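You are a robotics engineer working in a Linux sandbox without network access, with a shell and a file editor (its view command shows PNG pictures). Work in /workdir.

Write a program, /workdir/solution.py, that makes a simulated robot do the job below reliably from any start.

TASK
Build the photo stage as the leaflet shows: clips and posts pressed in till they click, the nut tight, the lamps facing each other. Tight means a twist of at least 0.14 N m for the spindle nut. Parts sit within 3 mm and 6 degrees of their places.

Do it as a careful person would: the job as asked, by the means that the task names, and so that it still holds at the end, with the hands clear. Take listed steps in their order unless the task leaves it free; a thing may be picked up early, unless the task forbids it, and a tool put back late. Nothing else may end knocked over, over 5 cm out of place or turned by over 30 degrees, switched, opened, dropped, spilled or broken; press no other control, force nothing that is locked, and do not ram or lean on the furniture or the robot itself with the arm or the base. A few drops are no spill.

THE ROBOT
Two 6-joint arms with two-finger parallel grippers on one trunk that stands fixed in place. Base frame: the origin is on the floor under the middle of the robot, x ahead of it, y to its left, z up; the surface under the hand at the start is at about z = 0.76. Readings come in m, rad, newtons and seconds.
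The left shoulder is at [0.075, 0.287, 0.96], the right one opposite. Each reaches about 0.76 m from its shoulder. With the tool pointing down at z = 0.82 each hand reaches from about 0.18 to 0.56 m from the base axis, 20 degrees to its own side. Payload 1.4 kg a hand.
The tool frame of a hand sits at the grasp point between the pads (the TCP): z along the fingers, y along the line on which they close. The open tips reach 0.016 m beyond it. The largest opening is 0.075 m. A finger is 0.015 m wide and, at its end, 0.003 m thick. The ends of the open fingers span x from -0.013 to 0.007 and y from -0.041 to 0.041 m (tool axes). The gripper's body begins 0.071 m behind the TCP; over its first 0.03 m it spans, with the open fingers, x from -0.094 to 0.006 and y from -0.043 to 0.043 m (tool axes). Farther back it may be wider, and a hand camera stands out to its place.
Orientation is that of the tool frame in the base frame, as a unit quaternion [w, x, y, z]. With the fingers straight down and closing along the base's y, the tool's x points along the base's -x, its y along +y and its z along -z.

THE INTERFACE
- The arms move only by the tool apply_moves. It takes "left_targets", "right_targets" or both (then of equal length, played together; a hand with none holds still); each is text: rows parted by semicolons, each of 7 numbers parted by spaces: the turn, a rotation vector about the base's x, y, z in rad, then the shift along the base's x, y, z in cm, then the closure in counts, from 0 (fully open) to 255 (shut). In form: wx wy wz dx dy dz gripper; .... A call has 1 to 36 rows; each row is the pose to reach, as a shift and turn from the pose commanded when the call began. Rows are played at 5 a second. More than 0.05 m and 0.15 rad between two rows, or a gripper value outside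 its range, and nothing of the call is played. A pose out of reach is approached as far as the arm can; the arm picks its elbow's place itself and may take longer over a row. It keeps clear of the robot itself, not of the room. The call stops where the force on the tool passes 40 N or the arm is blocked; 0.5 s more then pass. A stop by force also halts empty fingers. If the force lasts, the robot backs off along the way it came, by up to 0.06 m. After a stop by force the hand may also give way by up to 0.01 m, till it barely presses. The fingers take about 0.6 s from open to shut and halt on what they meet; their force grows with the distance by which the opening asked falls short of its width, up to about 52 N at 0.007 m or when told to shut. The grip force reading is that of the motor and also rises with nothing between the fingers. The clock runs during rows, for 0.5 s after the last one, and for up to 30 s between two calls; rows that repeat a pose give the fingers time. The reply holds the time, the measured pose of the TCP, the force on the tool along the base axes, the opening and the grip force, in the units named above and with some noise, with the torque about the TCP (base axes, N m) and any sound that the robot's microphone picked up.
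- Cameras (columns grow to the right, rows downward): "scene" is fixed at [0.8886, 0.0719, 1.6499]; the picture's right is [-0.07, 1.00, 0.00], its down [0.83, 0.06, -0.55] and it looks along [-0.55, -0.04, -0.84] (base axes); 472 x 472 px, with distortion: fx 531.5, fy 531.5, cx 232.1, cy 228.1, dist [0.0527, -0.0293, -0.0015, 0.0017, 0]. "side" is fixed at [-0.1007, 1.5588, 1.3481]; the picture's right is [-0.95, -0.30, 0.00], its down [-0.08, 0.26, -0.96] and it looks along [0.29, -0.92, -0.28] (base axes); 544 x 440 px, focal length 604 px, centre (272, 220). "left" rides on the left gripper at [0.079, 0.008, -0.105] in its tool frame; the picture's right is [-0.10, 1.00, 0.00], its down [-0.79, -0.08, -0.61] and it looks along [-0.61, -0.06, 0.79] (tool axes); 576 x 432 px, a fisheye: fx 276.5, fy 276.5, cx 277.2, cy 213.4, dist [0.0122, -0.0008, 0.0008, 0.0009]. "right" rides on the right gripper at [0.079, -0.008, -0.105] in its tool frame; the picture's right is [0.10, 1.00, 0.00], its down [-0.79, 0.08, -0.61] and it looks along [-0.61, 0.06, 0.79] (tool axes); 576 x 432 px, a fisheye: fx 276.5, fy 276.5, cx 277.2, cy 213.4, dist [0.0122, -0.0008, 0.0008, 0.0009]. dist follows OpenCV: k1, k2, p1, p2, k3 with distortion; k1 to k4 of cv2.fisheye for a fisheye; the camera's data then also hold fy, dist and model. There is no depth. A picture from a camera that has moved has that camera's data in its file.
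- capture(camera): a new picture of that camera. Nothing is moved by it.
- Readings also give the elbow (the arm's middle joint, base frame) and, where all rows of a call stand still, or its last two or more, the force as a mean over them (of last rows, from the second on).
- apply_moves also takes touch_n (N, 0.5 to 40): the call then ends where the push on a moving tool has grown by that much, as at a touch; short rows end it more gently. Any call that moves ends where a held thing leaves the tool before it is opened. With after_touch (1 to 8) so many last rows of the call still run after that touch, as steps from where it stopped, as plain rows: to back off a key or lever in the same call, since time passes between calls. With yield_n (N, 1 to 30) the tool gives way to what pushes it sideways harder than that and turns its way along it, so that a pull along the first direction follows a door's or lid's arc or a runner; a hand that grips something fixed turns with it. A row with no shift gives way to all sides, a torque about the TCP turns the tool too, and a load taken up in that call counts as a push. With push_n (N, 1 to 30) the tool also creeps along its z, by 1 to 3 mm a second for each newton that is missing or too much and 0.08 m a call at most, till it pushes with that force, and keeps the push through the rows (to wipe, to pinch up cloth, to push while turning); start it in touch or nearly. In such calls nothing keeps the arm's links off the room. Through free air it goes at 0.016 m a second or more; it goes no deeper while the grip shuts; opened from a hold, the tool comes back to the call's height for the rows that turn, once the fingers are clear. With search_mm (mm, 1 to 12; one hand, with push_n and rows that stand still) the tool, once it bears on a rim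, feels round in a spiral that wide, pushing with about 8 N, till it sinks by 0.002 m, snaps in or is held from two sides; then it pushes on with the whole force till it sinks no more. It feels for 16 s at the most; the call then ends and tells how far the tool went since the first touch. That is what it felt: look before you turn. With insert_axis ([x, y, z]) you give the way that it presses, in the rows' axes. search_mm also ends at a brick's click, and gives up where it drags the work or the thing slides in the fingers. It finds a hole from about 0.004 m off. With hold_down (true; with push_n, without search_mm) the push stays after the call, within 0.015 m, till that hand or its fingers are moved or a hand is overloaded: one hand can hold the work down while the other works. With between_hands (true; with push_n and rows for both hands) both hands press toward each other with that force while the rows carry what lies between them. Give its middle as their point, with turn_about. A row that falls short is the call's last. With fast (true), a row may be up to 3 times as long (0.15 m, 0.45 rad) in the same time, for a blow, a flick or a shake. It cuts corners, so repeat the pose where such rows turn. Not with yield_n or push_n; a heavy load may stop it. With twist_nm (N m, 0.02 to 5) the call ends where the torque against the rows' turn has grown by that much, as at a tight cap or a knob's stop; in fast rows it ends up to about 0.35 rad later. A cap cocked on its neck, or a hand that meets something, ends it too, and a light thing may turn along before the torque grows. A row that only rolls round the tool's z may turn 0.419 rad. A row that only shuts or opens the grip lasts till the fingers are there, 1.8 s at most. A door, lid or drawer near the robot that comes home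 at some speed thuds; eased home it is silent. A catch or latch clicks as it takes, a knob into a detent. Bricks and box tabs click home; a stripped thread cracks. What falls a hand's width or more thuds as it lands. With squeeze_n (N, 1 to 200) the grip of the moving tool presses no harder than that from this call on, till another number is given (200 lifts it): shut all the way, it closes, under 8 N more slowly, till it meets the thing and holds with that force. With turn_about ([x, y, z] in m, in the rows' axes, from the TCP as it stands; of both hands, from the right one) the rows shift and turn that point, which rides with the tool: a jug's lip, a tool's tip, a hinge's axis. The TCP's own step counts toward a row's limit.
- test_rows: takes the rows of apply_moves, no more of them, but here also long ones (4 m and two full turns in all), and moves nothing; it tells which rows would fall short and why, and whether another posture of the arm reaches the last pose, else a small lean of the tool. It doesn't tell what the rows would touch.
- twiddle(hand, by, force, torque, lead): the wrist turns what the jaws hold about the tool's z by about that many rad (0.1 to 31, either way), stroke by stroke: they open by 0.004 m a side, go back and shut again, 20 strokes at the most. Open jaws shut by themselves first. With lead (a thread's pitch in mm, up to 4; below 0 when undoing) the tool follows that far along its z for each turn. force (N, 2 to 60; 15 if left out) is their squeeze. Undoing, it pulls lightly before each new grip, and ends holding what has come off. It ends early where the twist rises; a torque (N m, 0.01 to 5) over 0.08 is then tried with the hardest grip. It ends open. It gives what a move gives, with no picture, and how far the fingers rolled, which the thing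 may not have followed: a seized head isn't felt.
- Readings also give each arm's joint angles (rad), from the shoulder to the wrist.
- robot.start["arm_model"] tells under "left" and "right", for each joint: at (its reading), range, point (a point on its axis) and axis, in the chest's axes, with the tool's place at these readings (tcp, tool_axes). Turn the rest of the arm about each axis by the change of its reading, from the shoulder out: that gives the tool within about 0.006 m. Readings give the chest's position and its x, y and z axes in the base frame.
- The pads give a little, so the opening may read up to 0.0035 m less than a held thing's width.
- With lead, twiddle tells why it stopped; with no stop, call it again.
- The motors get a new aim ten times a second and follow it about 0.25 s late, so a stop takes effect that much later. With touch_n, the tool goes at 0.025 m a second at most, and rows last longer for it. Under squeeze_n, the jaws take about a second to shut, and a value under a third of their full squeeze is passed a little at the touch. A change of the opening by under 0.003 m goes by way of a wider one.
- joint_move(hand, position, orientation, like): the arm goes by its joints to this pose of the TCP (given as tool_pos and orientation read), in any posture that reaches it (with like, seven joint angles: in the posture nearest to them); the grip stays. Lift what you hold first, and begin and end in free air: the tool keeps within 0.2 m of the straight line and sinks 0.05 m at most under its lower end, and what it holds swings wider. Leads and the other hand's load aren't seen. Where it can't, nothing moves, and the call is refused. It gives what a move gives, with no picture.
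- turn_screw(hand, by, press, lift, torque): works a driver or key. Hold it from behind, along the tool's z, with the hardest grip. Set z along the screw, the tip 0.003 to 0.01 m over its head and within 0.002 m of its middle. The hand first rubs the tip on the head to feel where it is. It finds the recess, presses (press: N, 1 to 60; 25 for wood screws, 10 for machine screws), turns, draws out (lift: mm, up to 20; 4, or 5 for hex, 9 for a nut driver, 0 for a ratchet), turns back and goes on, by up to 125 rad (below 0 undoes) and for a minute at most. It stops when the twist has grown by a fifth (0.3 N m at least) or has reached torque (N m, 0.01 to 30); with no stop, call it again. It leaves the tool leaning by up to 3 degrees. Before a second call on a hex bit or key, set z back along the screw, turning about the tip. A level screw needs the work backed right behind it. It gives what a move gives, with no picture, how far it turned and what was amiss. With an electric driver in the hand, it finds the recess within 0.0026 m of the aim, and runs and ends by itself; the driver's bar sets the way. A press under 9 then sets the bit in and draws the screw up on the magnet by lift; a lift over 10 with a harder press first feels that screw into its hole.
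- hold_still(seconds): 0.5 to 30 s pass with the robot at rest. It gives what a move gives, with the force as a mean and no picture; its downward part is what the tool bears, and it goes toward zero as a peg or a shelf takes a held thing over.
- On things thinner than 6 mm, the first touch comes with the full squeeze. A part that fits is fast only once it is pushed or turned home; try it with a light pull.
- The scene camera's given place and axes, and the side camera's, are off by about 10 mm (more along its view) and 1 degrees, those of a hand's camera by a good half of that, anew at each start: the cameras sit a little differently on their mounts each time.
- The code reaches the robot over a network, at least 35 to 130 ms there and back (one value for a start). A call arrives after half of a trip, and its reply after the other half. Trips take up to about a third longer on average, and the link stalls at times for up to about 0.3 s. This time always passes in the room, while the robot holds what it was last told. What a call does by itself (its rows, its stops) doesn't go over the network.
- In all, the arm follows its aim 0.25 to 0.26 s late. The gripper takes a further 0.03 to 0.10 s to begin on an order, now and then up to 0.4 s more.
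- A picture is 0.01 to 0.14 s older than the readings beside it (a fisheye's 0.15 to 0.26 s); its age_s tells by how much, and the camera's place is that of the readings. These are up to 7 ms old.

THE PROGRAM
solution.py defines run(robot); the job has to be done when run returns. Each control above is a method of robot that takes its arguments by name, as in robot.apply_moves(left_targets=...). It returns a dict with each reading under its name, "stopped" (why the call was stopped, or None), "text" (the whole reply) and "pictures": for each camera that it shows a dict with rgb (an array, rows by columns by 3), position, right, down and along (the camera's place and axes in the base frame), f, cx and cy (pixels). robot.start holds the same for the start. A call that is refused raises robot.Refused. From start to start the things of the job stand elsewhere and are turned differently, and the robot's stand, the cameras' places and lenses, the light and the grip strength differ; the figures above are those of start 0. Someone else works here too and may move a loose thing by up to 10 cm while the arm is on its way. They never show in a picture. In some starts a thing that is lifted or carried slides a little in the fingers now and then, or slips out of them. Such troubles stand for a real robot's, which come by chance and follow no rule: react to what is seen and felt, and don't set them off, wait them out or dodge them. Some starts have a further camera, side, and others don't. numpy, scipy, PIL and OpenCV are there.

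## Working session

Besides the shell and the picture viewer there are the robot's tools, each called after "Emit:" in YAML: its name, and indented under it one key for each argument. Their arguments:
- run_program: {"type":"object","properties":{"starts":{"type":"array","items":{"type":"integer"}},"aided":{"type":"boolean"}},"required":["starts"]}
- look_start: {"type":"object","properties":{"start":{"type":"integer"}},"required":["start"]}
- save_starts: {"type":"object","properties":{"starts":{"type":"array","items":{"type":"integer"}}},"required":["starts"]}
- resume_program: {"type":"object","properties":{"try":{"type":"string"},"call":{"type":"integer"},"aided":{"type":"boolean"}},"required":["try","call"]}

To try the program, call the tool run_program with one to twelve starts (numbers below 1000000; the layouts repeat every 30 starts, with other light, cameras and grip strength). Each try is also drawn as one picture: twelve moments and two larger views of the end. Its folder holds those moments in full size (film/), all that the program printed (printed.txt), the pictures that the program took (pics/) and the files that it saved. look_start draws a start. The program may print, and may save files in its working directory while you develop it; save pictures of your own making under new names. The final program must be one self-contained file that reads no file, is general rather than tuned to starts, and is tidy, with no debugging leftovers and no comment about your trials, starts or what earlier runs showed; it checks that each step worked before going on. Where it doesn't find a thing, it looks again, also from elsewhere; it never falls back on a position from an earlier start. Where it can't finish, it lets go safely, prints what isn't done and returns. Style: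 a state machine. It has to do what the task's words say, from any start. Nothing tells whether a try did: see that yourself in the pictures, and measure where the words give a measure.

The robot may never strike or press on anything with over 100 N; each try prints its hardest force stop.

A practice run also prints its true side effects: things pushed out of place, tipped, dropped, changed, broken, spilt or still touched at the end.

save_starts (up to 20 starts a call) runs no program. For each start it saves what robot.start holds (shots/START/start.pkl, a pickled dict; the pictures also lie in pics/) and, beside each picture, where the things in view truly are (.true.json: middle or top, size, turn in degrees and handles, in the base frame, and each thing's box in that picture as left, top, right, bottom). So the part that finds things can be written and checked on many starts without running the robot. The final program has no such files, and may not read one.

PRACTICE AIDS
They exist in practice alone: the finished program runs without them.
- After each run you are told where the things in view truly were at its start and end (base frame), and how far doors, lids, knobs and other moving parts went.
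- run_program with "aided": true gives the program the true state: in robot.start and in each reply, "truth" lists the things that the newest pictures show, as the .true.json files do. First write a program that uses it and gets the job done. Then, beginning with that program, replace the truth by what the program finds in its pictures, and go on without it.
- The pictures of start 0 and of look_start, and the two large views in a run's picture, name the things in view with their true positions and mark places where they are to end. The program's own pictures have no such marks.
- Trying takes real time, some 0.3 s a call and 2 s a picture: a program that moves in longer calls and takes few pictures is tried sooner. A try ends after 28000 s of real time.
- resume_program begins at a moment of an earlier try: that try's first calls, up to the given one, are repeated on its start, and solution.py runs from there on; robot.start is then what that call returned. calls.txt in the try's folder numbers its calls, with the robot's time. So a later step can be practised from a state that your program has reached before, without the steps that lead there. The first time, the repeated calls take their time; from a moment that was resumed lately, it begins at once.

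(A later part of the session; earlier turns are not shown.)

```bash
cd /workdir; cat src/kin.py src/cam.py src/fit.py
```

```text
import collections
import copy
import functools
import itertools

import numpy as np
import cv2
from scipy.spatial import ConvexHull
from scipy.spatial.distance import cdist
from scipy.spatial.transform import Rotation

HANDS = ('left', 'right')
SIDE = {'left': 1.0, 'right': -1.0}
OTHER = {'left': 'right', 'right': 'left'}
UP = np.array([0.0, 0.0, 1.0])
DOWN = np.diag([-1.0, 1.0, -1.0])


# ---------------------------------------------------------------- geometry

def rot(v):
    return cv2.Rodrigues(np.asarray(v, float))[0]


def rotvec(R):
    v = np.array([R[2, 1] - R[1, 2], R[0, 2] - R[2, 0], R[1, 0] - R[0, 1]]) / 2
    sin, cos = np.sqrt(v @ v), (R[0, 0] + R[1, 1] + R[2, 2] - 1) / 2
    if cos < -0.9:
        return Rotation.from_matrix(R).as_rotvec()
    return v * (np.arctan2(sin, cos) / sin if sin > 1e-9 else 1.0)


def rx(a):
    c, s = np.cos(a), np.sin(a)
    return np.array([[1, 0, 0], [0, c, -s], [0, s, c]])


def ry(a):
    c, s = np.cos(a), np.sin(a)
    return np.array([[c, 0, s], [0, 1, 0], [-s, 0, c]])


def rz(a):
    c, s = np.cos(a), np.sin(a)
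    return np.array([[c, -s, 0], [s, c, 0], [0, 0, 1]])


def pose(R=None, p=(0, 0, 0)):
    T = np.eye(4)
    if R is not None:
        T[:3, :3] = R
    T[:3, 3] = p
    return T


def inv(T):
    return pose(T[:3, :3].T, -T[:3, :3].T @ T[:3, 3])


def apply(T, pts):
    return np.asarray(pts, float) @ T[:3, :3].T + T[:3, 3]


def shifted(T, d):
    return pose(T[:3, :3], T[:3, 3] + d)


def unit(v):
    v = np.asarray(v, float)
    return v / (np.linalg.norm(v, axis=-1, keepdims=True) + 1e-12)


def wrap(a, period=2 * np.pi):
    return (a + period / 2) % period - period / 2


def gap(A, B):
    """Distance and angle between two poses."""
    return np.linalg.norm(A[:3, 3] - B[:3, 3]), np.linalg.norm(rotvec(A[:3, :3] @ B[:3, :3].T))


def nudged(T, e):
    """A pose turned about its own origin by e[:3] and shifted by e[3:]."""
    return pose(rot(e[:3]) @ T[:3, :3], T[:3, 3] + e[3:])


def offset(A, B):
    """The nudge that takes pose B to pose A."""
    return np.r_[rotvec(A[:3, :3] @ B[:3, :3].T), A[:3, 3] - B[:3, 3]]


def spread(tilt, turn, level, height):
    """A covariance of nudges from standard deviations in degrees and mm."""
    return np.diag(np.r_[np.radians([tilt, tilt, turn]), np.array([level, level, height]) / 1000] ** 2)


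def about(cov, lever):
    """A covariance of nudges about some point, as seen at another that lies by the lever from it."""
    A = np.eye(6)
    A[3:, :3] = np.cross(np.eye(3), lever).T
    return A @ cov @ A.T


def heading_of(T):
    return np.arctan2(T[1, 0], T[0, 0])


def between(A, B, s):
    return pose(rot(s * rotvec(B[:3, :3] @ A[:3, :3].T)) @ A[:3, :3], (1 - s) * A[:3, 3] + s * B[:3, 3])


# ---------------------------------------------------------------- arm kinematics
# Joint angles are kept as turns about the base's own axes, the same for both arms:
# shoulder yaw, three pitches, wrist swing, wrist roll.

UPPER, FORE, FORE_RISE = 0.264, np.hypot(0.245, 0.06), np.arctan2(0.06, 0.245)
WRIST_DROP, TCP_AT = 0.074, np.array([0.044, 0.0, 0.1663])
Q_LOW = np.array([-2.5, -1.53, 0.035, -1.535, -1.535, -2.059])
Q_HIGH = np.array([2.5, 2.05, 3.05, 1.535, 1.535, 2.059])


def shoulder(hand):
    return np.array([0.06, 0.3 * SIDE[hand], 0.96])


def joints_of(hand, read):
    s = SIDE[hand]
    return np.array([-s * read[0], read[1], read[3], read[4], s * (read[5] - np.pi / 2), s * read[6]])


def chain(hand, q):
    """Points on the joint axes, the axes and the tool pose."""
    R1 = rz(q[0])
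    p1 = shoulder(hand)
    p2 = p1 + 0.02 * R1[:, 0]
    p3 = p2 + R1 @ ry(q[1]) @ [0, 0, UPPER]
    p4 = p3 + R1 @ ry(q[1] + q[2] - np.pi / 2 - FORE_RISE) @ [FORE, 0, 0]
    R4 = R1 @ ry(q[1] + q[2] + q[3] - np.pi)
    p5 = p4 - WRIST_DROP * R4[:, 2]
    R5 = R4 @ rx(q[4])
    R = R5 @ rz(q[5]) @ DOWN
    points = np.array([p1, p2, p3, p4, p5, p5])
    axes = np.array([UP, R1[:, 1], R1[:, 1], R1[:, 1], R4[:, 0], R5[:, 2]])
    return points, axes, pose(R, p5 + R @ TCP_AT)


def forward(hand, q):
    return chain(hand, q)[2]


def jacobian(hand, q, at=None):
    """Turn and shift of the tool (or of a point that rides with it) for each joint."""
    points, axes, T = chain(hand, q)
    return np.vstack([axes.T, np.cross(axes, (T[:3, 3] if at is None else at) - points).T])


def weight_torque(hand, q):
    """Roughly what the links' weight does to each joint, in N m."""
    P, axes, T = chain(hand, q)
    links = [(1, 1.2, (P[1] + P[2]) / 2), (2, 1.0, (P[2] + P[3]) / 2), (3, 0.45, (P[3] + P[4]) / 2),
             (5, 1.0, apply(T, [-0.035, 0, -0.1]))]
    return sum(9.81 * mass * (np.arange(6) <= last) * (axes * np.cross(UP, centre - P)).sum(1)
               for last, mass, centre in links)


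def inverse(hand, T):
    """Joint angles for a tool pose, or None where the arm is too short."""
    w = T[:3, 3] - T[:3, :3] @ TCP_AT - shoulder(hand)
    yaw = np.arctan2(w[1], w[0])
    M = rz(-yaw) @ T[:3, :3] @ DOWN
    swing = -np.arcsin(np.clip(M[1, 2], -1, 1))
    pitch, roll = np.arctan2(M[0, 2], M[2, 2]), np.arctan2(M[1, 0], M[1, 1])
    r = np.hypot(w[0], w[1]) + WRIST_DROP * np.sin(pitch) - 0.02
    z = w[2] + WRIST_DROP * np.cos(pitch)
    c = (r * r + z * z - UPPER ** 2 - FORE ** 2) / (2 * UPPER * FORE)
    if abs(c) > 1:
        return None
    bend = np.arccos(c)
    q2 = np.arctan2(r, z) - np.arctan2(FORE * np.sin(bend), UPPER + FORE * c)
    q3 = bend + FORE_RISE
    return np.array([yaw, q2, q3, wrap(pitch + np.pi - q2 - q3), swing, roll])


def leeway(q):
    """How far (rad) the arm is from its joint ends and from being stretched out."""
    if q is None:
        return -1.0
    return min((q - Q_LOW).min(), (Q_HIGH - q).min(), 0.5 * (q[2] - FORE_RISE - 0.15))


def read_pose(reply, hand):
    w, x, y, z = reply[hand + '_orientation']
    return pose(Rotation.from_quat([x, y, z, w]).as_matrix(), reply[hand + '_tool_pos'])


def tool_pose(p, heading, lean):
    """Fingers down with their back to the heading, then leant out along it."""
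    return pose(rz(heading) @ ry(-lean) @ DOWN, p)


# ---------------------------------------------------------------- pictures

class View:
    """A picture with its lens; T is the camera's pose (x right, y down, z along)."""

    def __init__(self, pic):
        self.rgb = np.asarray(pic['rgb'])
        self.h, self.w = self.rgb.shape[:2]
        u, _, vt = np.linalg.svd(np.array([pic['right'], pic['down'], pic['along']], float).T)
        self.T = pose(u @ vt, pic['position'])
        self.f = np.array([pic['f'], pic.get('fy', pic['f'])], float)
        self.c = np.array([pic['cx'], pic['cy']], float)
        self.fisheye = pic.get('model') == 'fisheye'
        self.k = np.array(pic.get('dist', np.zeros(5)), float)
        self.img = self.rgb.astype(np.float32)

    def lens(self, P):
        """Pixels of points given in the camera's own frame."""
        if self.fisheye:
            r = np.hypot(P[..., 0], P[..., 1]) + 1e-12
            a = np.arctan2(r, P[..., 2])
            k, a2 = self.k, a * a
            s = a * (1 + a2 * (k[0] + a2 * (k[1] + a2 * (k[2] + a2 * k[3])))) / r
            return P[..., :2] * s[..., None] * self.f + self.c
        xy = np.clip(P[..., :2] / np.maximum(P[..., 2:], 1e-3), -1.3, 1.3)
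        x, y, k = xy[..., 0], xy[..., 1], self.k
        r2 = x * x + y * y
        s = 1 + r2 * (k[0] + r2 * (k[1] + r2 * k[4]))
        xd = x * s + 2 * k[2] * x * y + k[3] * (r2 + 2 * x * x)
        yd = y * s + 2 * k[3] * x * y + k[2] * (r2 + 2 * y * y)
        return np.stack([xd, yd], -1) * self.f + self.c

    def project(self, P, T=None):
        return self.lens(apply(inv(self.T if T is None else T), P))

    def bearing(self, uv):
        """Unit rays of pixels in the camera's own frame."""
        xy = (np.asarray(uv, float) - self.c) / self.f
        if self.fisheye:
            d = np.linalg.norm(xy, axis=-1) + 1e-12
            a, k = d, self.k
            for _ in range(4):
                a2 = a * a
                a = d / (1 + a2 * (k[0] + a2 * (k[1] + a2 * (k[2] + a2 * k[3]))))
            return np.concatenate([xy * (np.sin(a) / d)[..., None], np.cos(a)[..., None]], -1)
        P = np.concatenate([xy, np.ones_like(xy[..., :1])], -1)
        for _ in range(4):
            P[..., :2] += xy - (self.lens(P) - self.c) / self.f
        return unit(P)

    def on_level(self, uv, z, T):
        d = self.bearing(uv) @ T[:3, :3].T
        return T[:3, 3] + d * ((z - T[2, 3]) / np.minimum(d[..., 2:], -1e-3))

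    def inside(self, uv, border=3):
        ok = (uv[..., 0] > border) & (uv[..., 0] < self.w - 1 - border)
        ok &= (uv[..., 1] > border) & (uv[..., 1] < self.h - 1 - border)
        if self.fisheye:
            ok &= np.linalg.norm(uv - self.c, axis=-1) < 282 - border
        return ok

    def sample(self, uv, img=None):
        uv = np.asarray(uv, np.float32)
        flat = uv.reshape(-1, 1, 2) if uv.ndim != 3 else uv
        out = cv2.remap(self.img if img is None else img, flat, None, cv2.INTER_LINEAR,
                        borderMode=cv2.BORDER_REPLICATE)
        return out.reshape(uv.shape[:-1] + out.shape[2:])


# ---------------------------------------------------------------- shapes and their outlines

# name: (usual colour, direction in colour space that tells it from an unknown ground)
PAINTS = {
    'white': ((215, 208, 195), (1, 1, 1)), 'black': ((12, 10, 8), (-1, -1, -1)),
    'finger': ((38, 34, 30), (-1, -1, -1)), 'plate': ((85, 82, 80), None),
    'steel': ((140, 135, 128), None), 'slate': ((55, 56, 62), None), 'wood': ((170, 125, 75), None),
    'yellow': ((190, 155, 20), (1, 1, -2)), 'brass': ((150, 115, 40), (1, 0.6, -1.6)),
    'red': ((175, 35, 25), (2, -1, -1)), 'orange': ((215, 100, 20), (1, -0.2, -0.8)),
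    'blue': ((40, 75, 160), (-1, -0.3, 1.3)), 'green': ((30, 95, 35), (-1, 2, -1)),
    'lens': ((150, 125, 75), None), 'board': ((105, 103, 98), None),
}
PAINT_NAMES = list(PAINTS)
PAINT_RGB = np.array([p[0] for p in PAINTS.values()], float)
PAINT_AXIS = unit([p[1] or (0, 0, 0) for p in PAINTS.values()])


class Hull:
    """A convex solid; lengths are given in mm."""

    def __init__(self, paint, corners, edges=()):
        self.paint = PAINT_NAMES.index(paint)
        self.corners = np.array(corners, float) / 1000
        self.planes = np.unique(ConvexHull(self.corners).equations.round(7), axis=0)
        self.edges = edges
        self.middle = (self.corners.min(0) + self.corners.max(0)) / 2
        self.size = np.linalg.norm(self.corners - self.middle, axis=1).max()
        self.thick = np.ptp(self.corners, axis=0).min() > 0.0005

    def hit(self, o, d):
        n, off = self.planes[:, :3], self.planes[:, 3]
        slope = d @ n.T
        t = -(o @ n.T + off) / np.where(np.abs(slope) < 1e-12, 1e-12, slope)
        enter = np.where(slope < 0, t, -np.inf)
        near, far = enter.max(1), np.where(slope >= 0, t, np.inf).min(1)
        return np.where((near < far) & (near > 0), near, np.inf), n[enter.argmax(1)]

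    def lines(self, eye, step):
        return [segment(self.corners[a], self.corners[b], step) for a, b in self.edges]

    def depth(self, P):
        return (P @ self.planes[:, :3].T + self.planes[:, 3]).max(-1)


class Disc:
    """An upright cylinder; lengths are given in mm."""

    def __init__(self, paint, r, z0, z1, at=(0, 0)):
        self.paint = PAINT_NAMES.index(paint)
        self.r, self.z0, self.z1, self.at = r / 1000, z0 / 1000, z1 / 1000, np.array(at) / 1000
        self.middle = np.r_[self.at, (self.z0 + self.z1) / 2]
        self.size = np.hypot(self.r, (self.z1 - self.z0) / 2)
        self.thick = self.z1 - self.z0 > 0.0005

    def hit(self, o, d):
        c = o[:2] - self.at
        a, b = (d[:, :2] ** 2).sum(1) + 1e-12, d[:, :2] @ c
        disc = b * b - a * (c @ c - self.r ** 2)
        root = np.sqrt(np.maximum(disc, 0))
        dz = np.where(np.abs(d[:, 2]) < 1e-12, 1e-12, d[:, 2])
        t0, t1 = (self.z0 - o[2]) / dz, (self.z1 - o[2]) / dz
        wall, cap = (-b - root) / a, np.minimum(t0, t1)
        near, far = np.maximum(wall, cap), np.minimum((-b + root) / a, np.maximum(t0, t1))
        n = np.zeros_like(d)
        n[:, :2] = (c + d[:, :2] * near[:, None]) / self.r * (wall > cap)[:, None]
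        n[:, 2] = -np.sign(dz) * (wall <= cap)
        return np.where((disc > 0) & (near < far) & (near > 0), near, np.inf), n

    def lines(self, eye, step):
        a = np.linspace(0, 2 * np.pi, max(12, int(2 * np.pi * self.r / step)), endpoint=False)
        ring, along = np.c_[np.cos(a), np.sin(a), 0 * a], np.c_[-np.sin(a), np.cos(a), 0 * a]
        out = [(ring * self.r + np.r_[self.at, self.z1], along)]
        if self.z1 - self.z0 > 0.001:
            out.append((ring * self.r + np.r_[self.at, self.z0], along))
            c = eye[:2] - self.at
            if np.linalg.norm(c) > self.r:
                for s in (-1, 1):
                    b = np.arctan2(c[1], c[0]) + s * np.arccos(self.r / np.linalg.norm(c))
                    p = self.at + self.r * np.array([np.cos(b), np.sin(b)])
                    out.append(segment(np.r_[p, self.z0], np.r_[p, self.z1], step))
        return out

    def depth(self, P):
        side = np.linalg.norm(P[..., :2] - self.at, axis=-1) - self.r
        return np.maximum(side, np.maximum(self.z0 - P[..., 2], P[..., 2] - self.z1))


def segment(a, b, step):
    length = np.linalg.norm(b - a)
    n = int(length / step + 0.3)
    s = (np.arange(n) + 1.0) / (n + 1)
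    return a + s[:, None] * (b - a), np.tile((b - a) / length, (n, 1))


def box(paint, xs, ys, zs, drawn=True):
    corners = [(x, y, z) for z in zs for y in ys for x in xs]
    edges = [(a, a + k) for a in range(8) for k in (1, 2, 4) if not a & k]
    thin = [k for k, v in zip((1, 2, 4), (xs, ys, zs)) if abs(v[1] - v[0]) < 1]
    edges = [(a, b) for a, b in edges if all(a & b & k for k in thin)]
    return Hull(paint, corners, edges if drawn else ())


def prism(paint, profile, xs):
    """A convex profile in y and z, drawn out along x."""
    n = len(profile)
    edges = [(i + k, (i + 1) % n + k) for i in range(n) for k in (0, n)] + [(i, i + n) for i in range(n)]
    return Hull(paint, [(x, y, z) for x in xs for y, z in profile], edges)


def skin(solids):
    """Points along the edges of a shape."""
    P = [line[0] for s in solids if s.thick for line in s.lines(np.array([1.0, 0, 0]), 0.006)]
    return np.concatenate(P + [s.corners for s in solids if isinstance(s, Hull)])


def cast(bodies, eye, rays):
    """Distance, paint, normal and body of what the rays meet first; a body is (solids, pose)."""
    n = len(rays)
    dist, paint, normal, which = np.full(n, np.inf), np.full(n, -1), np.zeros((n, 3)), np.full(n, -1)
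    for i, (solids, T) in enumerate(bodies):
        o, d = apply(inv(T), eye), rays @ T[:3, :3]
        for s in solids:
            c = s.middle - o
            near = np.flatnonzero(c @ c - (d @ c) ** 2 < s.size ** 2)
            if len(near):
                t, nrm = s.hit(o, d[near])
                first = t < dist[near]
                k = near[first]
                dist[k], paint[k], normal[k], which[k] = t[first], s.paint, nrm[first] @ T[:3, :3].T, i
    return dist, paint, normal, which


class Outline:
    """Points on the edges of a shape that a camera sees, and the colour step to be expected at each."""

    def __init__(self, view, cam, solids, T, others=(), spacing=2.5, limit=420):
        eye = apply(inv(T), cam[:3, 3])
        step = spacing * max(np.linalg.norm(eye - solids[0].middle), 0.06) / view.f[0]
        lines = [line for s in solids for line in s.lines(eye, step)]
        self.P, self.D = (np.concatenate([line[i] for line in lines]) for i in (0, 1))
        self.axis = np.zeros_like(self.P)
        self.weight = np.ones(len(self.P))
        self.view, self.cam = view, cam
        self.keep(view.inside(self.at(T)[0], 5))
        if not len(self.P):
            return
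        uv, n = self.at(T)
        reach = np.linalg.norm(self.P - eye, axis=1)
        offsets = np.array([-0.4, 0.4, -2.5, 2.5])[:, None, None]
        rays = view.bearing((uv + offsets * n).reshape(-1, 2)) @ cam[:3, :3].T
        dist, paint, normal, which = (v.reshape((4, len(uv)) + v.shape[1:])
                                      for v in cast([(solids, T)] + list(others), cam[:3, 3], rays))
        seen = (dist[:2].min(0) > reach - 0.0045) & (which[:2] == 0).any(0)
        seen &= ~((which[2:] > 0) & (dist[2:] < reach - 0.002)).any(0)
        turn = (normal[0] * normal[1]).sum(1)
        with np.errstate(invalid='ignore'):
            crease = (paint[0] == paint[1]) & ((turn < 0.6) | (np.abs(dist[0] - dist[1]) > 0.005) & (turn < 0.9))
        a, b = paint[0], paint[1]
        both = (a >= 0) & (b >= 0)
        contrast = PAINT_RGB[b] - PAINT_RGB[a]
        lone = PAINT_AXIS[b] * (b >= 0)[:, None] - PAINT_AXIS[a] * (a >= 0)[:, None]
        sure = both & (np.linalg.norm(contrast, axis=1) > 110)
        self.axis = np.where(sure[:, None], unit(contrast), unit(lone))
        self.weight = np.where(crease, 0.4, 1.0)
        self.keep(seen & (crease | (a != b)))
        if len(self.P) > limit:
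            self.keep(np.linspace(0, len(self.P) - 1, limit).astype(int))

    def keep(self, k):
        self.P, self.D, self.axis, self.weight = self.P[k], self.D[k], self.axis[k], self.weight[k]

    def at(self, T):
        """Pixels and picture normals of the points."""
        M = inv(self.cam) @ T
        uv = self.view.lens(apply(M, self.P))
        d = unit(self.view.lens(apply(M, self.P + 1e-4 * self.D)) - uv)
        return uv, np.c_[-d[:, 1], d[:, 0]]

    def slopes(self, T):
        """Pixel shifts for a turn about the shape's origin and for a shift."""
        uv = self.at(T)[0]
        return np.stack([(self.view.project(apply(nudged(T, e), self.P), self.cam) - uv) / 1e-5
                         for e in np.eye(6) * 1e-5], -1)

    def strength(self, g):
        """How well colour gradients (..., point, colour) agree with the expected steps."""
        signed = np.abs(self.axis).sum(1) > 0
        return np.where(signed, (g * self.axis).sum(-1), 0.8 * np.linalg.norm(g, axis=-1))


def gradients(view):
    if not hasattr(view, 'slope'):
        smooth = cv2.GaussianBlur(view.img, (0, 0), 0.8)
        level = cv2.GaussianBlur(view.img.max(2), (0, 0), 2.0)[..., None] + 20
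        view.slope = [cv2.Sobel(smooth, cv2.CV_32F, dx, 1 - dx) / (8 * level) for dx in (1, 0)]
    return view.slope


def edge_score(s):
    return s / (np.abs(s) + 0.05)


def sweep(line, T, cov, tries=2500):
    """The pose within the spread at which the outline lies best on the picture's edges, and its score."""
    few = line.__class__.__new__(line.__class__)
    few.__dict__.update(line.__dict__)
    few.keep(np.linspace(0, len(line.P) - 1, min(len(line.P), 140)).astype(int))
    uv, n = few.at(T)
    J = few.slopes(T)
    w, V = np.linalg.eigh(cov)
    root = V * np.sqrt(np.maximum(w, 0))
    A = J @ root
    w, V = np.linalg.eigh(np.einsum('nia,nib->ab', A, A) / len(uv))
    pixels, V = np.sqrt(np.maximum(w[::-1][:4], 1e-9)), V[:, ::-1][:, :4]
    pitch = 1.3
    while np.prod(2 * np.floor(2.5 * pixels / pitch) + 1) > tries:
        pitch *= 1.08
    axes = [np.arange(-k, k + 1) * pitch / p for p, k in zip(pixels, np.floor(2.5 * pixels / pitch))]
    grid = np.stack(np.meshgrid(*axes), -1).reshape(-1, 4)
    steps = grid @ (root @ V).T
    at = uv + np.einsum('nia,ka->kni', J, steps)
    gx, gy = (line.view.sample(at, g) for g in gradients(line.view))
    score = edge_score(few.strength(gx * n[:, :1] + gy * n[:, 1:])) @ few.weight / few.weight.sum()
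    best = np.argmax(score - 0.006 * (grid ** 2).sum(1))
    return nudged(T, steps[best]), score[best]


def find_edges(line, T, reach):
    """Along each normal: the offset of the nearest fitting edge, and its strength."""
    uv, n = line.at(T)
    t = np.arange(-reach - 2.0, reach + 2.01, 0.5)
    at = uv + t[:, None, None] * n
    side = np.c_[n[:, 1], -n[:, 0]] * 0.8
    profile = sum(line.view.sample(at + k * side) for k in (-1, 0, 1)) / 3
    g = (profile[3:-1] - profile[1:-3]) * 0.34 + (profile[4:] - profile[:-4]) * 0.33
    s = line.strength(g) / (profile.max(2).mean(0) + 20)
    t = t[2:-2]
    peak = (s[1:-1] >= s[:-2]) & (s[1:-1] > s[2:])
    k = 1 + np.argmax(np.where(peak, s[1:-1], 0) * np.exp(-0.5 * (t[1:-1, None] / (0.7 * reach)) ** 2), axis=0)
    i = np.arange(len(uv))
    a, b, c = s[k - 1, i], s[k, i], s[k + 1, i]
    found = peak[k - 1, i] & (b > 0.012)
    return t[k] + np.clip(0.25 * (a - c) / np.minimum(a - 2 * b + c, -1e-9), -0.5, 0.5), b * found


class Match:
    """A fitted pose, the information that the picture gave on it, and how well the outline is borne out."""

    def __init__(self, T, info=None, quality=0.0, count=0, score=0.0, line=None):
        self.T, self.quality, self.count, self.score, self.line = T, quality, count, score, line
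        self.info = np.zeros((6, 6)) if info is None else info
        self.pull = np.zeros(6)


def fit(view, cam, solids, T0, cov, others=(), start=None, search=True, outline=Outline):
    """Fits a shape's outline to a picture, beginning at T0 with the spread cov."""
    T = T0 if start is None else start
    prior = np.linalg.inv(cov + 1e-12 * np.eye(6))
    line = outline(view, cam, solids, T, others)
    if len(line.P) < 10:
        return Match(T)
    if search:
        T = sweep(line, T, cov)[0]
    for i, reach in enumerate((4, 3, 3, 2, 2, 2)):
        if i in (0, 3):
            line = outline(view, cam, solids, T, others)
            if len(line.P) < 10:
                return Match(T)
        d, s = find_edges(line, T, reach)
        J = np.einsum('ni,nia->na', line.at(T)[1], line.slopes(T))
        base = line.weight * np.minimum(s / 0.08, 1) / 0.35 ** 2 / np.sqrt(max(1, len(d) / 12))
        e, away = np.zeros(6), offset(T, T0)
        for _ in range(5):
            w = base / (1 + ((d - J @ e) / (0.3 * reach)) ** 2) ** 2
            info = (J * w[:, None]).T @ J
            e = np.linalg.solve(info + prior, J.T @ (w * d) - prior @ away)
        T = nudged(T, e)
    left = d - J @ e
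    good = (s > 0.02) & (np.abs(left) < 1.0)
    match = Match(T, info, good @ line.weight / line.weight.sum(), int(good.sum()),
                  (edge_score(s) * np.exp(-0.5 * (left / 0.8) ** 2)) @ line.weight / line.weight.sum(), line)
    match.pull = J.T @ (w * left) + info @ offset(T, T0)
    return match
```

```bash
cd /workdir; cat src/parts.py src/arm.py
```

```text
# ---------------------------------------------------------------- the gripper

@functools.lru_cache(None)
def finger_solids(width):
    """The fingers and the gripper's body in the tool frame; the width is in mm."""
    side = [(6.3, 0, 16), (-6, 0, 16), (6.3, 2.6, 16), (-6, 2.6, 16), (6.3, 8.5, -14), (6.3, 2, -50),
            (6.3, 25, -50), (6.3, 26, -70), (6.3, 4, -70), (-75, 4, -62), (-75, 20, -70)]
    fingers = [Hull('finger', [(x, s * (width / 2 + y), z) for x, y, z in side]) for s in (-1, 1)]
    return fingers + [box('finger', (-94, 8), (-46, 46), (-170, -68), drawn=False)]


class FingerOutline(Outline):
    """The edges of the fingers, which the hand's own camera always sees from the same side."""
    EDGES = [((-15.9, 0, 4), (-46.1, 1.93, -30), 1, 16), ((6.2, 3.14, 13), (6.05, 5.94, -2), -1, 9),
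             ((6.33, 8.57, -14), (6.3, 21.14, -44), -1, 18), ((6.3, 1, 15.65), (6.3, 2, 15.65), -1, 3)]

    def __init__(self, view, cam, width, T, others=()):
        P, D = [], []
        for s in (-1, 1):
            for a, b, way, n in self.EDGES:
                a, b = (np.array(v) / 1000 * [1, s, 1] + [0, s * width / 2, 0] for v in (a, b))
                P.append(np.linspace(a, b, n))
                D.append(np.tile(unit(b - a) * way * s, (n, 1)))
        self.P, self.D = np.concatenate(P), np.concatenate(D)
        self.axis, self.weight = np.tile(unit([1, 1, 1]), (len(self.P), 1)), np.ones(len(self.P))
        self.view, self.cam = view, cam


# ---------------------------------------------------------------- the kit
# Shapes are in mm. A part's frame lies in the middle of its underside, z up; a lamp shines along its x.
# The frames of the base and the board lie in the middle of their tops, x to the back, y to the left.

TABLE, BOARD, BASE_TOP = 0.760, 0.766, 0.788
SPINDLE = (-12, 0)
POST_SOCKETS = ((-45, 100), (-45, -100))
CLIP_SOCKETS = ((65.7, 55.9), (65.7, -55.9))


def base_solids():
    solids = [box('plate', (-84.5, 84.5), (-119.2, 119.2), (-22, 0)), Disc('steel', 3.8, 0, 36.6, SPINDLE)]
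    for (px, py), (x, y) in zip(POST_SOCKETS, CLIP_SOCKETS):
        solids += [Disc('white', 9.36, 0, 0.05, (px, py)), Disc('black', 5.18, 0, 0.1, (px, py)),
                   box('white', (x - 9.69, x + 9.69), (y - 12.48, y + 12.48), (0, 0.05)),
                   box('black', (x - 5.05, x + 5.05), (y - 8.29, y + 8.29), (0, 0.1))]
    return solids


def board_solids():
    leaflet = [(x, y, z) for y in (-220, 220) for x, z in ((245, -6), (385, 260), (400, -6))]
    return [box('board', (-160, 160), (-320, 320), (-6, 0)), box('wood', (8, 62), (-293, -165), (0, 14)),
            box('wood', (90, 134), (-308, -150), (0, 16)), box('wood', (-35, 145), (279, 307), (0, 16)),
            Hull('white', leaflet)]


def clip_solids():
    jaws = [prism('yellow', [(1.84 * s, 16.8), (10 * s, 16.8), (10 * s, 34), (3.7 * s, 34), (1.84 * s, 28)], (-12, 12))
            for s in (-1, 1)]
    return [box('yellow', (-12, 12), (-10, 10), (11, 16.8)), box('yellow', (-8, 8), (-5, 5), (0, 11))] + jaws


def lamp_solids():
    solids = [box('slate', (-18, 11), (-23, 23), (0, 36)), box('slate', (11, 18), (-23, 23), (0, 2.9)),
              box('lens', (11, 11.1), (-15, 15), (5, 33.2)), Disc('black', 4.28, -0.05, 0)]
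    for s in (-1, 1):
        solids += [box('slate', (11, 16.15), (20.1 * s, 23 * s), (2.9, 36)),
                   box('slate', (16.15, 18), (14.6 * s, 23 * s), (2.9, 36))]
    return solids


def filter_solids(paint):
    return [box(paint, (-1.65, 1.65), (-19.1, 19.1), (0, 37.4)), box(paint, (-4.83, 4.83), (-18.7, 18.7), (37.4, 51))]


class Hold:
    """Where pads may go on a part: the point between them, the axis they close along and the width there,
    how far beyond the TCP that point lies, the lowest level for a fingertip, and a cost."""

    def __init__(self, point, axis, width, depth=8, floor=None, cost=0.0):
        self.point, self.axis, self.cost = np.array(point) / 1000, axis, cost
        self.width, self.depth, self.floor = width / 1000, depth / 1000, None if floor is None else floor / 1000


class Kind:
    """A sort of thing: its shape, in how many turns about z it is the same, its holds, and the ways it can lie."""

    def __init__(self, solids, turns=1, holds=(), rests=()):
        self.solids, self.holds, self.round = solids, holds, turns > 4
        self.turns = [pose(rz(2 * np.pi * i / turns)) for i in range(turns)]
        self.skin = skin(solids)
        self.middle = (self.skin.min(0) + self.skin.max(0)) / 2
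        self.size = np.linalg.norm(self.skin - self.middle, axis=1).max()
        self.rests = [pose(R, -R @ self.middle * [1, 1, 0] - UP * (self.skin @ R[2]).min()) for R in rests]


UPRIGHT, ON_SIDE, ON_FACE, ON_HEAD = np.eye(3), rx(np.pi / 2), ry(np.pi / 2), rx(np.pi)
FILTER_HOLDS = [Hold((0, 0, 45), 'x', 9.66, 9), Hold((0, 0, 45), 'y', 37.4, 9, cost=0.3),
                Hold((0, 11, 45), 'x', 9.66, 10, cost=0.5), Hold((0, -11, 45), 'x', 9.66, 10, cost=0.5),
                Hold((0, 0, 14), 'y', 38.2, 14, cost=1.0)]
KINDS = {
    'base': Kind(base_solids()),
    'board': Kind(board_solids()),
    'ring': Kind([Disc('steel', 26, 0, 10), Disc('blue', 21.2, 10, 10.03), Disc('white', 12.1, 10, 10.06),
                  Disc('black', 4.9, 10, 10.09)], 24, [Hold((0, 0, 0), 'y', 52, 12.5, 0.3)], [UPRIGHT]),
    'platter': Kind([Disc('white', 60, 0, 5), Disc('white', 18, 5, 17), Disc('black', 4.45, 17, 17.05)], 24,
                    [Hold((0, 0, 0), 'y', 36, 12, 5.3)], [UPRIGHT]),
    'nut': Kind([Disc('brass', 13, 0, 12), Disc('black', 4.5, 12, 12.05)], 24, [Hold((0, 0, 0), 'y', 26, 12, 0.3)],
                [UPRIGHT]),
    'plinth': Kind([Disc('red', 27, 0, 33), Disc('black', 18.4, -0.05, 0)], 24, [Hold((0, 0, 20), 'y', 54, 7)],
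                   [UPRIGHT, ON_HEAD]),
    'post': Kind([Disc('steel', 7, 13, 73.3), Disc('steel', 5, 0, 13), Disc('steel', 3.9, 73.3, 85)], 24,
                 [Hold((0, 0, 50), 'y', 14, 6), Hold((0, 0, 65), 'y', 14, 7, cost=0.2),
                  Hold((0, 0, 35), 'y', 14, 7, cost=0.1), Hold((0, 0, 43), 'y', 14, 14, cost=1.0)], [ON_FACE]),
    'clip': Kind(clip_solids(), 2,
                 [Hold((0, 0, 26), 'x', 24, 8), Hold((0, 0, 26), 'y', 20, 8, cost=0.2),
                  Hold((0, 0, 27), 'x', 24, 12, cost=0.4), Hold((0, 0, 27), 'y', 20, 12, cost=0.5),
                  Hold((0, 0, 16), 'x', 24, 12, cost=0.6), Hold((0, 0, 16), 'y', 20, 12, cost=0.6),
                  Hold((0, 0, 17), 'z', 34, 12, cost=0.9)], [UPRIGHT, ON_SIDE, ON_FACE, ON_HEAD]),
    'lamp': Kind(lamp_solids(), 1, [Hold((-2, 0, 21), 'y', 46, 6), Hold((-4, 0, 18), 'z', 36, 8, cost=1.0)],
                 [UPRIGHT, ON_SIDE, ON_SIDE.T, ON_FACE, ON_FACE.T, ON_HEAD]),
    'orange': Kind(filter_solids('orange'), 2, FILTER_HOLDS, [ry(1.49)]),
    'blue': Kind(filter_solids('blue'), 2, FILTER_HOLDS, [ry(1.49)]),
    'backdrop': Kind([box('green', (-85, 85), (-1.5, 1.5), (0, 120))], 2,
                     [Hold((x, 0, 103), 'y', 3, 4, cost=abs(x) / 100) for x in (0, -35, 35, -68, 68)]),
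}


# ---------------------------------------------------------------- driving a soft arm
# A joint moves only once its aim leads it by its friction, which grows with its load.
# Tables of friction hold the lead (rad) for turning ahead, then for turning back.

FRICTION = np.array([[7, 6, 6, 19, 16, 15.5], [7.3, 9, 8, 18, 16.5, 15.5]]) / 1000
FRICTION_PER_NM = np.array([[0, 1.9, 1.9, 3, 0, 0], [0, 2.7, 2.7, 8, 0, 0]]) / 1000
STIFFNESS = np.array([80.0, 80.0, 80.0, 10.0, 10.0, 10.0])
EASY = np.array([0.7, 0.0, 0.0, 0.6, 0.7, 0.7])
OPENING = 0.075


class Trouble(Exception):
    """A step that did not work out."""


class Arm:
    """Sends joint aims as rows, and leads each joint by as much as its friction holds it back."""

    def __init__(self, robot, hand):
        self.robot, self.hand = robot, hand
        self.friction = FRICTION.copy()
        self.grip, self.aim, self.sure, self.heard = 0, None, False, ''
        self.read(robot.start)

    def band(self, q):
        return self.friction + FRICTION_PER_NM * np.abs(weight_torque(self.hand, q))

    def read(self, reply):
        hand = self.hand
        q = joints_of(hand, reply[hand + '_joint angles'])
        weights = np.r_[[0.4] * 3, [4.0] * 3][:, None]
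        J = jacobian(hand, q) * weights
        miss = offset(read_pose(reply, hand), forward(hand, q)) * weights[:, 0]
        self.q = q + np.linalg.solve(J.T @ J + np.eye(6), J.T @ miss)
        self.aim = self.aim if self.sure else self.q
        self.width = reply[hand + '_width']
        self.reply = reply
        lag, (ahead, back) = self.aim - self.q, self.band(self.q)
        self.play = np.clip(lag / np.array([0.005, 0.025, 0.02, 0.02, 0.012, 0.012]), -1, 1)
        self.strain = lag - np.clip(lag, -1.2 * back, 1.2 * ahead)
        self.load = weight_torque(hand, self.q) - STIFFNESS * self.strain

    def anchor(self):
        """Makes the commanded pose known by going to the present pose in free air."""
        T = forward(self.hand, self.q)
        x, y, z, w = Rotation.from_matrix(T[:3, :3]).as_quat()
        reply = self.robot.joint_move(hand=self.hand, position=T[:3, 3].tolist(), orientation=[w, x, y, z])
        self.aim, self.sure = self.q, True
        self.read(reply)

    def send(self, aims, grip=None, **options):
        """Plays joint aims, one a row; tells whether they ran to their end."""
        self.grip = self.grip if grip is None else grip
        steps, last = [], self.aim
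        for aim in aims:
            aim = np.clip(aim, Q_LOW, Q_HIGH)
            aim[2] = max(aim[2], FORE_RISE + 0.1)
            far, turn = gap(forward(self.hand, last), forward(self.hand, aim))
            n = int(max(far / 0.04, turn / 0.13)) + 1
            steps += [last + (aim - last) * (i + 1) / n for i in range(n)]
            last = aim
        for i in range(0, len(steps), 36):
            start = forward(self.hand, self.aim)
            rows = [offset(forward(self.hand, q), start) * [1, 1, 1, 100, 100, 100] for q in steps[i:i + 36]]
            text = ';'.join(' '.join('%.6f' % v for v in row) + ' %d' % self.grip for row in rows)
            reply = self.robot.apply_moves(**{self.hand + '_targets': text}, **options)
            whole = not reply['stopped'] and not any('out of reach' in key for key in reply)
            self.aim, self.sure = steps[i:i + 36][-1], self.sure and whole
            self.heard += reply['text']
            self.read(reply)
            if not whole:
                return False
        return True

    def lead(self, goals):
        """The aims that bring the joints through these angles."""
        at, aim, aims = self.q, self.aim - self.strain, []
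        for goal in goals:
            moves, (ahead, back) = np.abs(goal - at) > 0.0006, self.band(goal)
            aim = np.where(moves, goal + np.where(goal > at, ahead, -back), aim)
            at = np.where(moves, goal, at)
            aims.append(aim)
        return aims

    def note_friction(self, side, joints, gain):
        """Learns from the lag at which joints have come to rest."""
        lag = (self.aim - self.q) * (1 - 2 * side)
        self.friction[side] += gain * joints * np.clip(lag - self.band(self.q)[side], -0.008, 0.008)
        self.friction = np.clip(self.friction, FRICTION - [0.004, *[0.008] * 5], FRICTION + 0.008)

    def follow(self, goals, grip=None):
        """Goes through joint angles in free air."""
        way, aims = goals[-1] - ([self.q] + goals)[max(0, len(goals) - 5)], self.lead(goals)
        if not self.send(aims + aims[-1:], grip):
            return False
        for side in (0, 1):
            self.note_friction(side, way * (1 - 2 * side) > 0.012, 0.15)
        return True

    def easy_aim(self, q):
        """The aim at which the joints rest at q well within their friction, their play always to the same side."""
        ahead, back = self.band(q)
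        return q + (ahead - back) / 2 + EASY * (ahead + back) / 2

    def ease(self):
        """Takes all strain off the joints."""
        n = 2 + int(np.abs(self.strain).max() / 0.04)
        goal = self.easy_aim(self.q)
        return self.send([self.aim + (goal - self.aim) * (i + 1) / n for i in range(n)])

    def swing(self, goal, joints):
        """Brings some joints to their goals with a short run-up, always from the same side; the others rest."""
        goal = np.where(joints, goal, self.q)
        (ahead, back), rest = self.band(goal), self.easy_aim(goal)
        run = np.array([0.006, 0.008, 0.008, 0.012, 0.012, 0.012])
        start = np.minimum(goal - run, self.q)
        first = np.where(start < self.q, start - back, self.aim)
        aims = [first, first] + [goal + ahead - (goal - start) * s for s in (0.8, 0.35, 0.08, 0, 0)]
        if not self.send([np.where(joints, aim, rest) for aim in aims]):
            return False
        self.note_friction(0, joints, 0.25)
        return self.send([self.easy_aim(self.q)])

    def dip(self, angle, pace):
        """Turns the shoulder's pitch alone, which takes the hand down (or up) on an arc."""
        ahead, back = self.band(self.q)[:, 1]
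        n = int(abs(angle) / pace) + 2
        aims = np.tile(self.aim, (n + 2, 1))
        aims[:, 1] = self.q[1] + (ahead if angle > 0 else -back) + angle * np.minimum(np.arange(n + 2) / n, 1)
        return self.send(list(aims))

    def rest(self, rows=2):
        return self.send([self.aim] * rows)

    def open_to(self, width):
        self.send([self.aim] * 2, counts(width))

    def shut(self, force):
        self.send([self.aim] * 6, 255, squeeze_n=force)


def counts(width):
    return int(round(255 * np.clip(1 - width / OPENING, 0, 1)))
```

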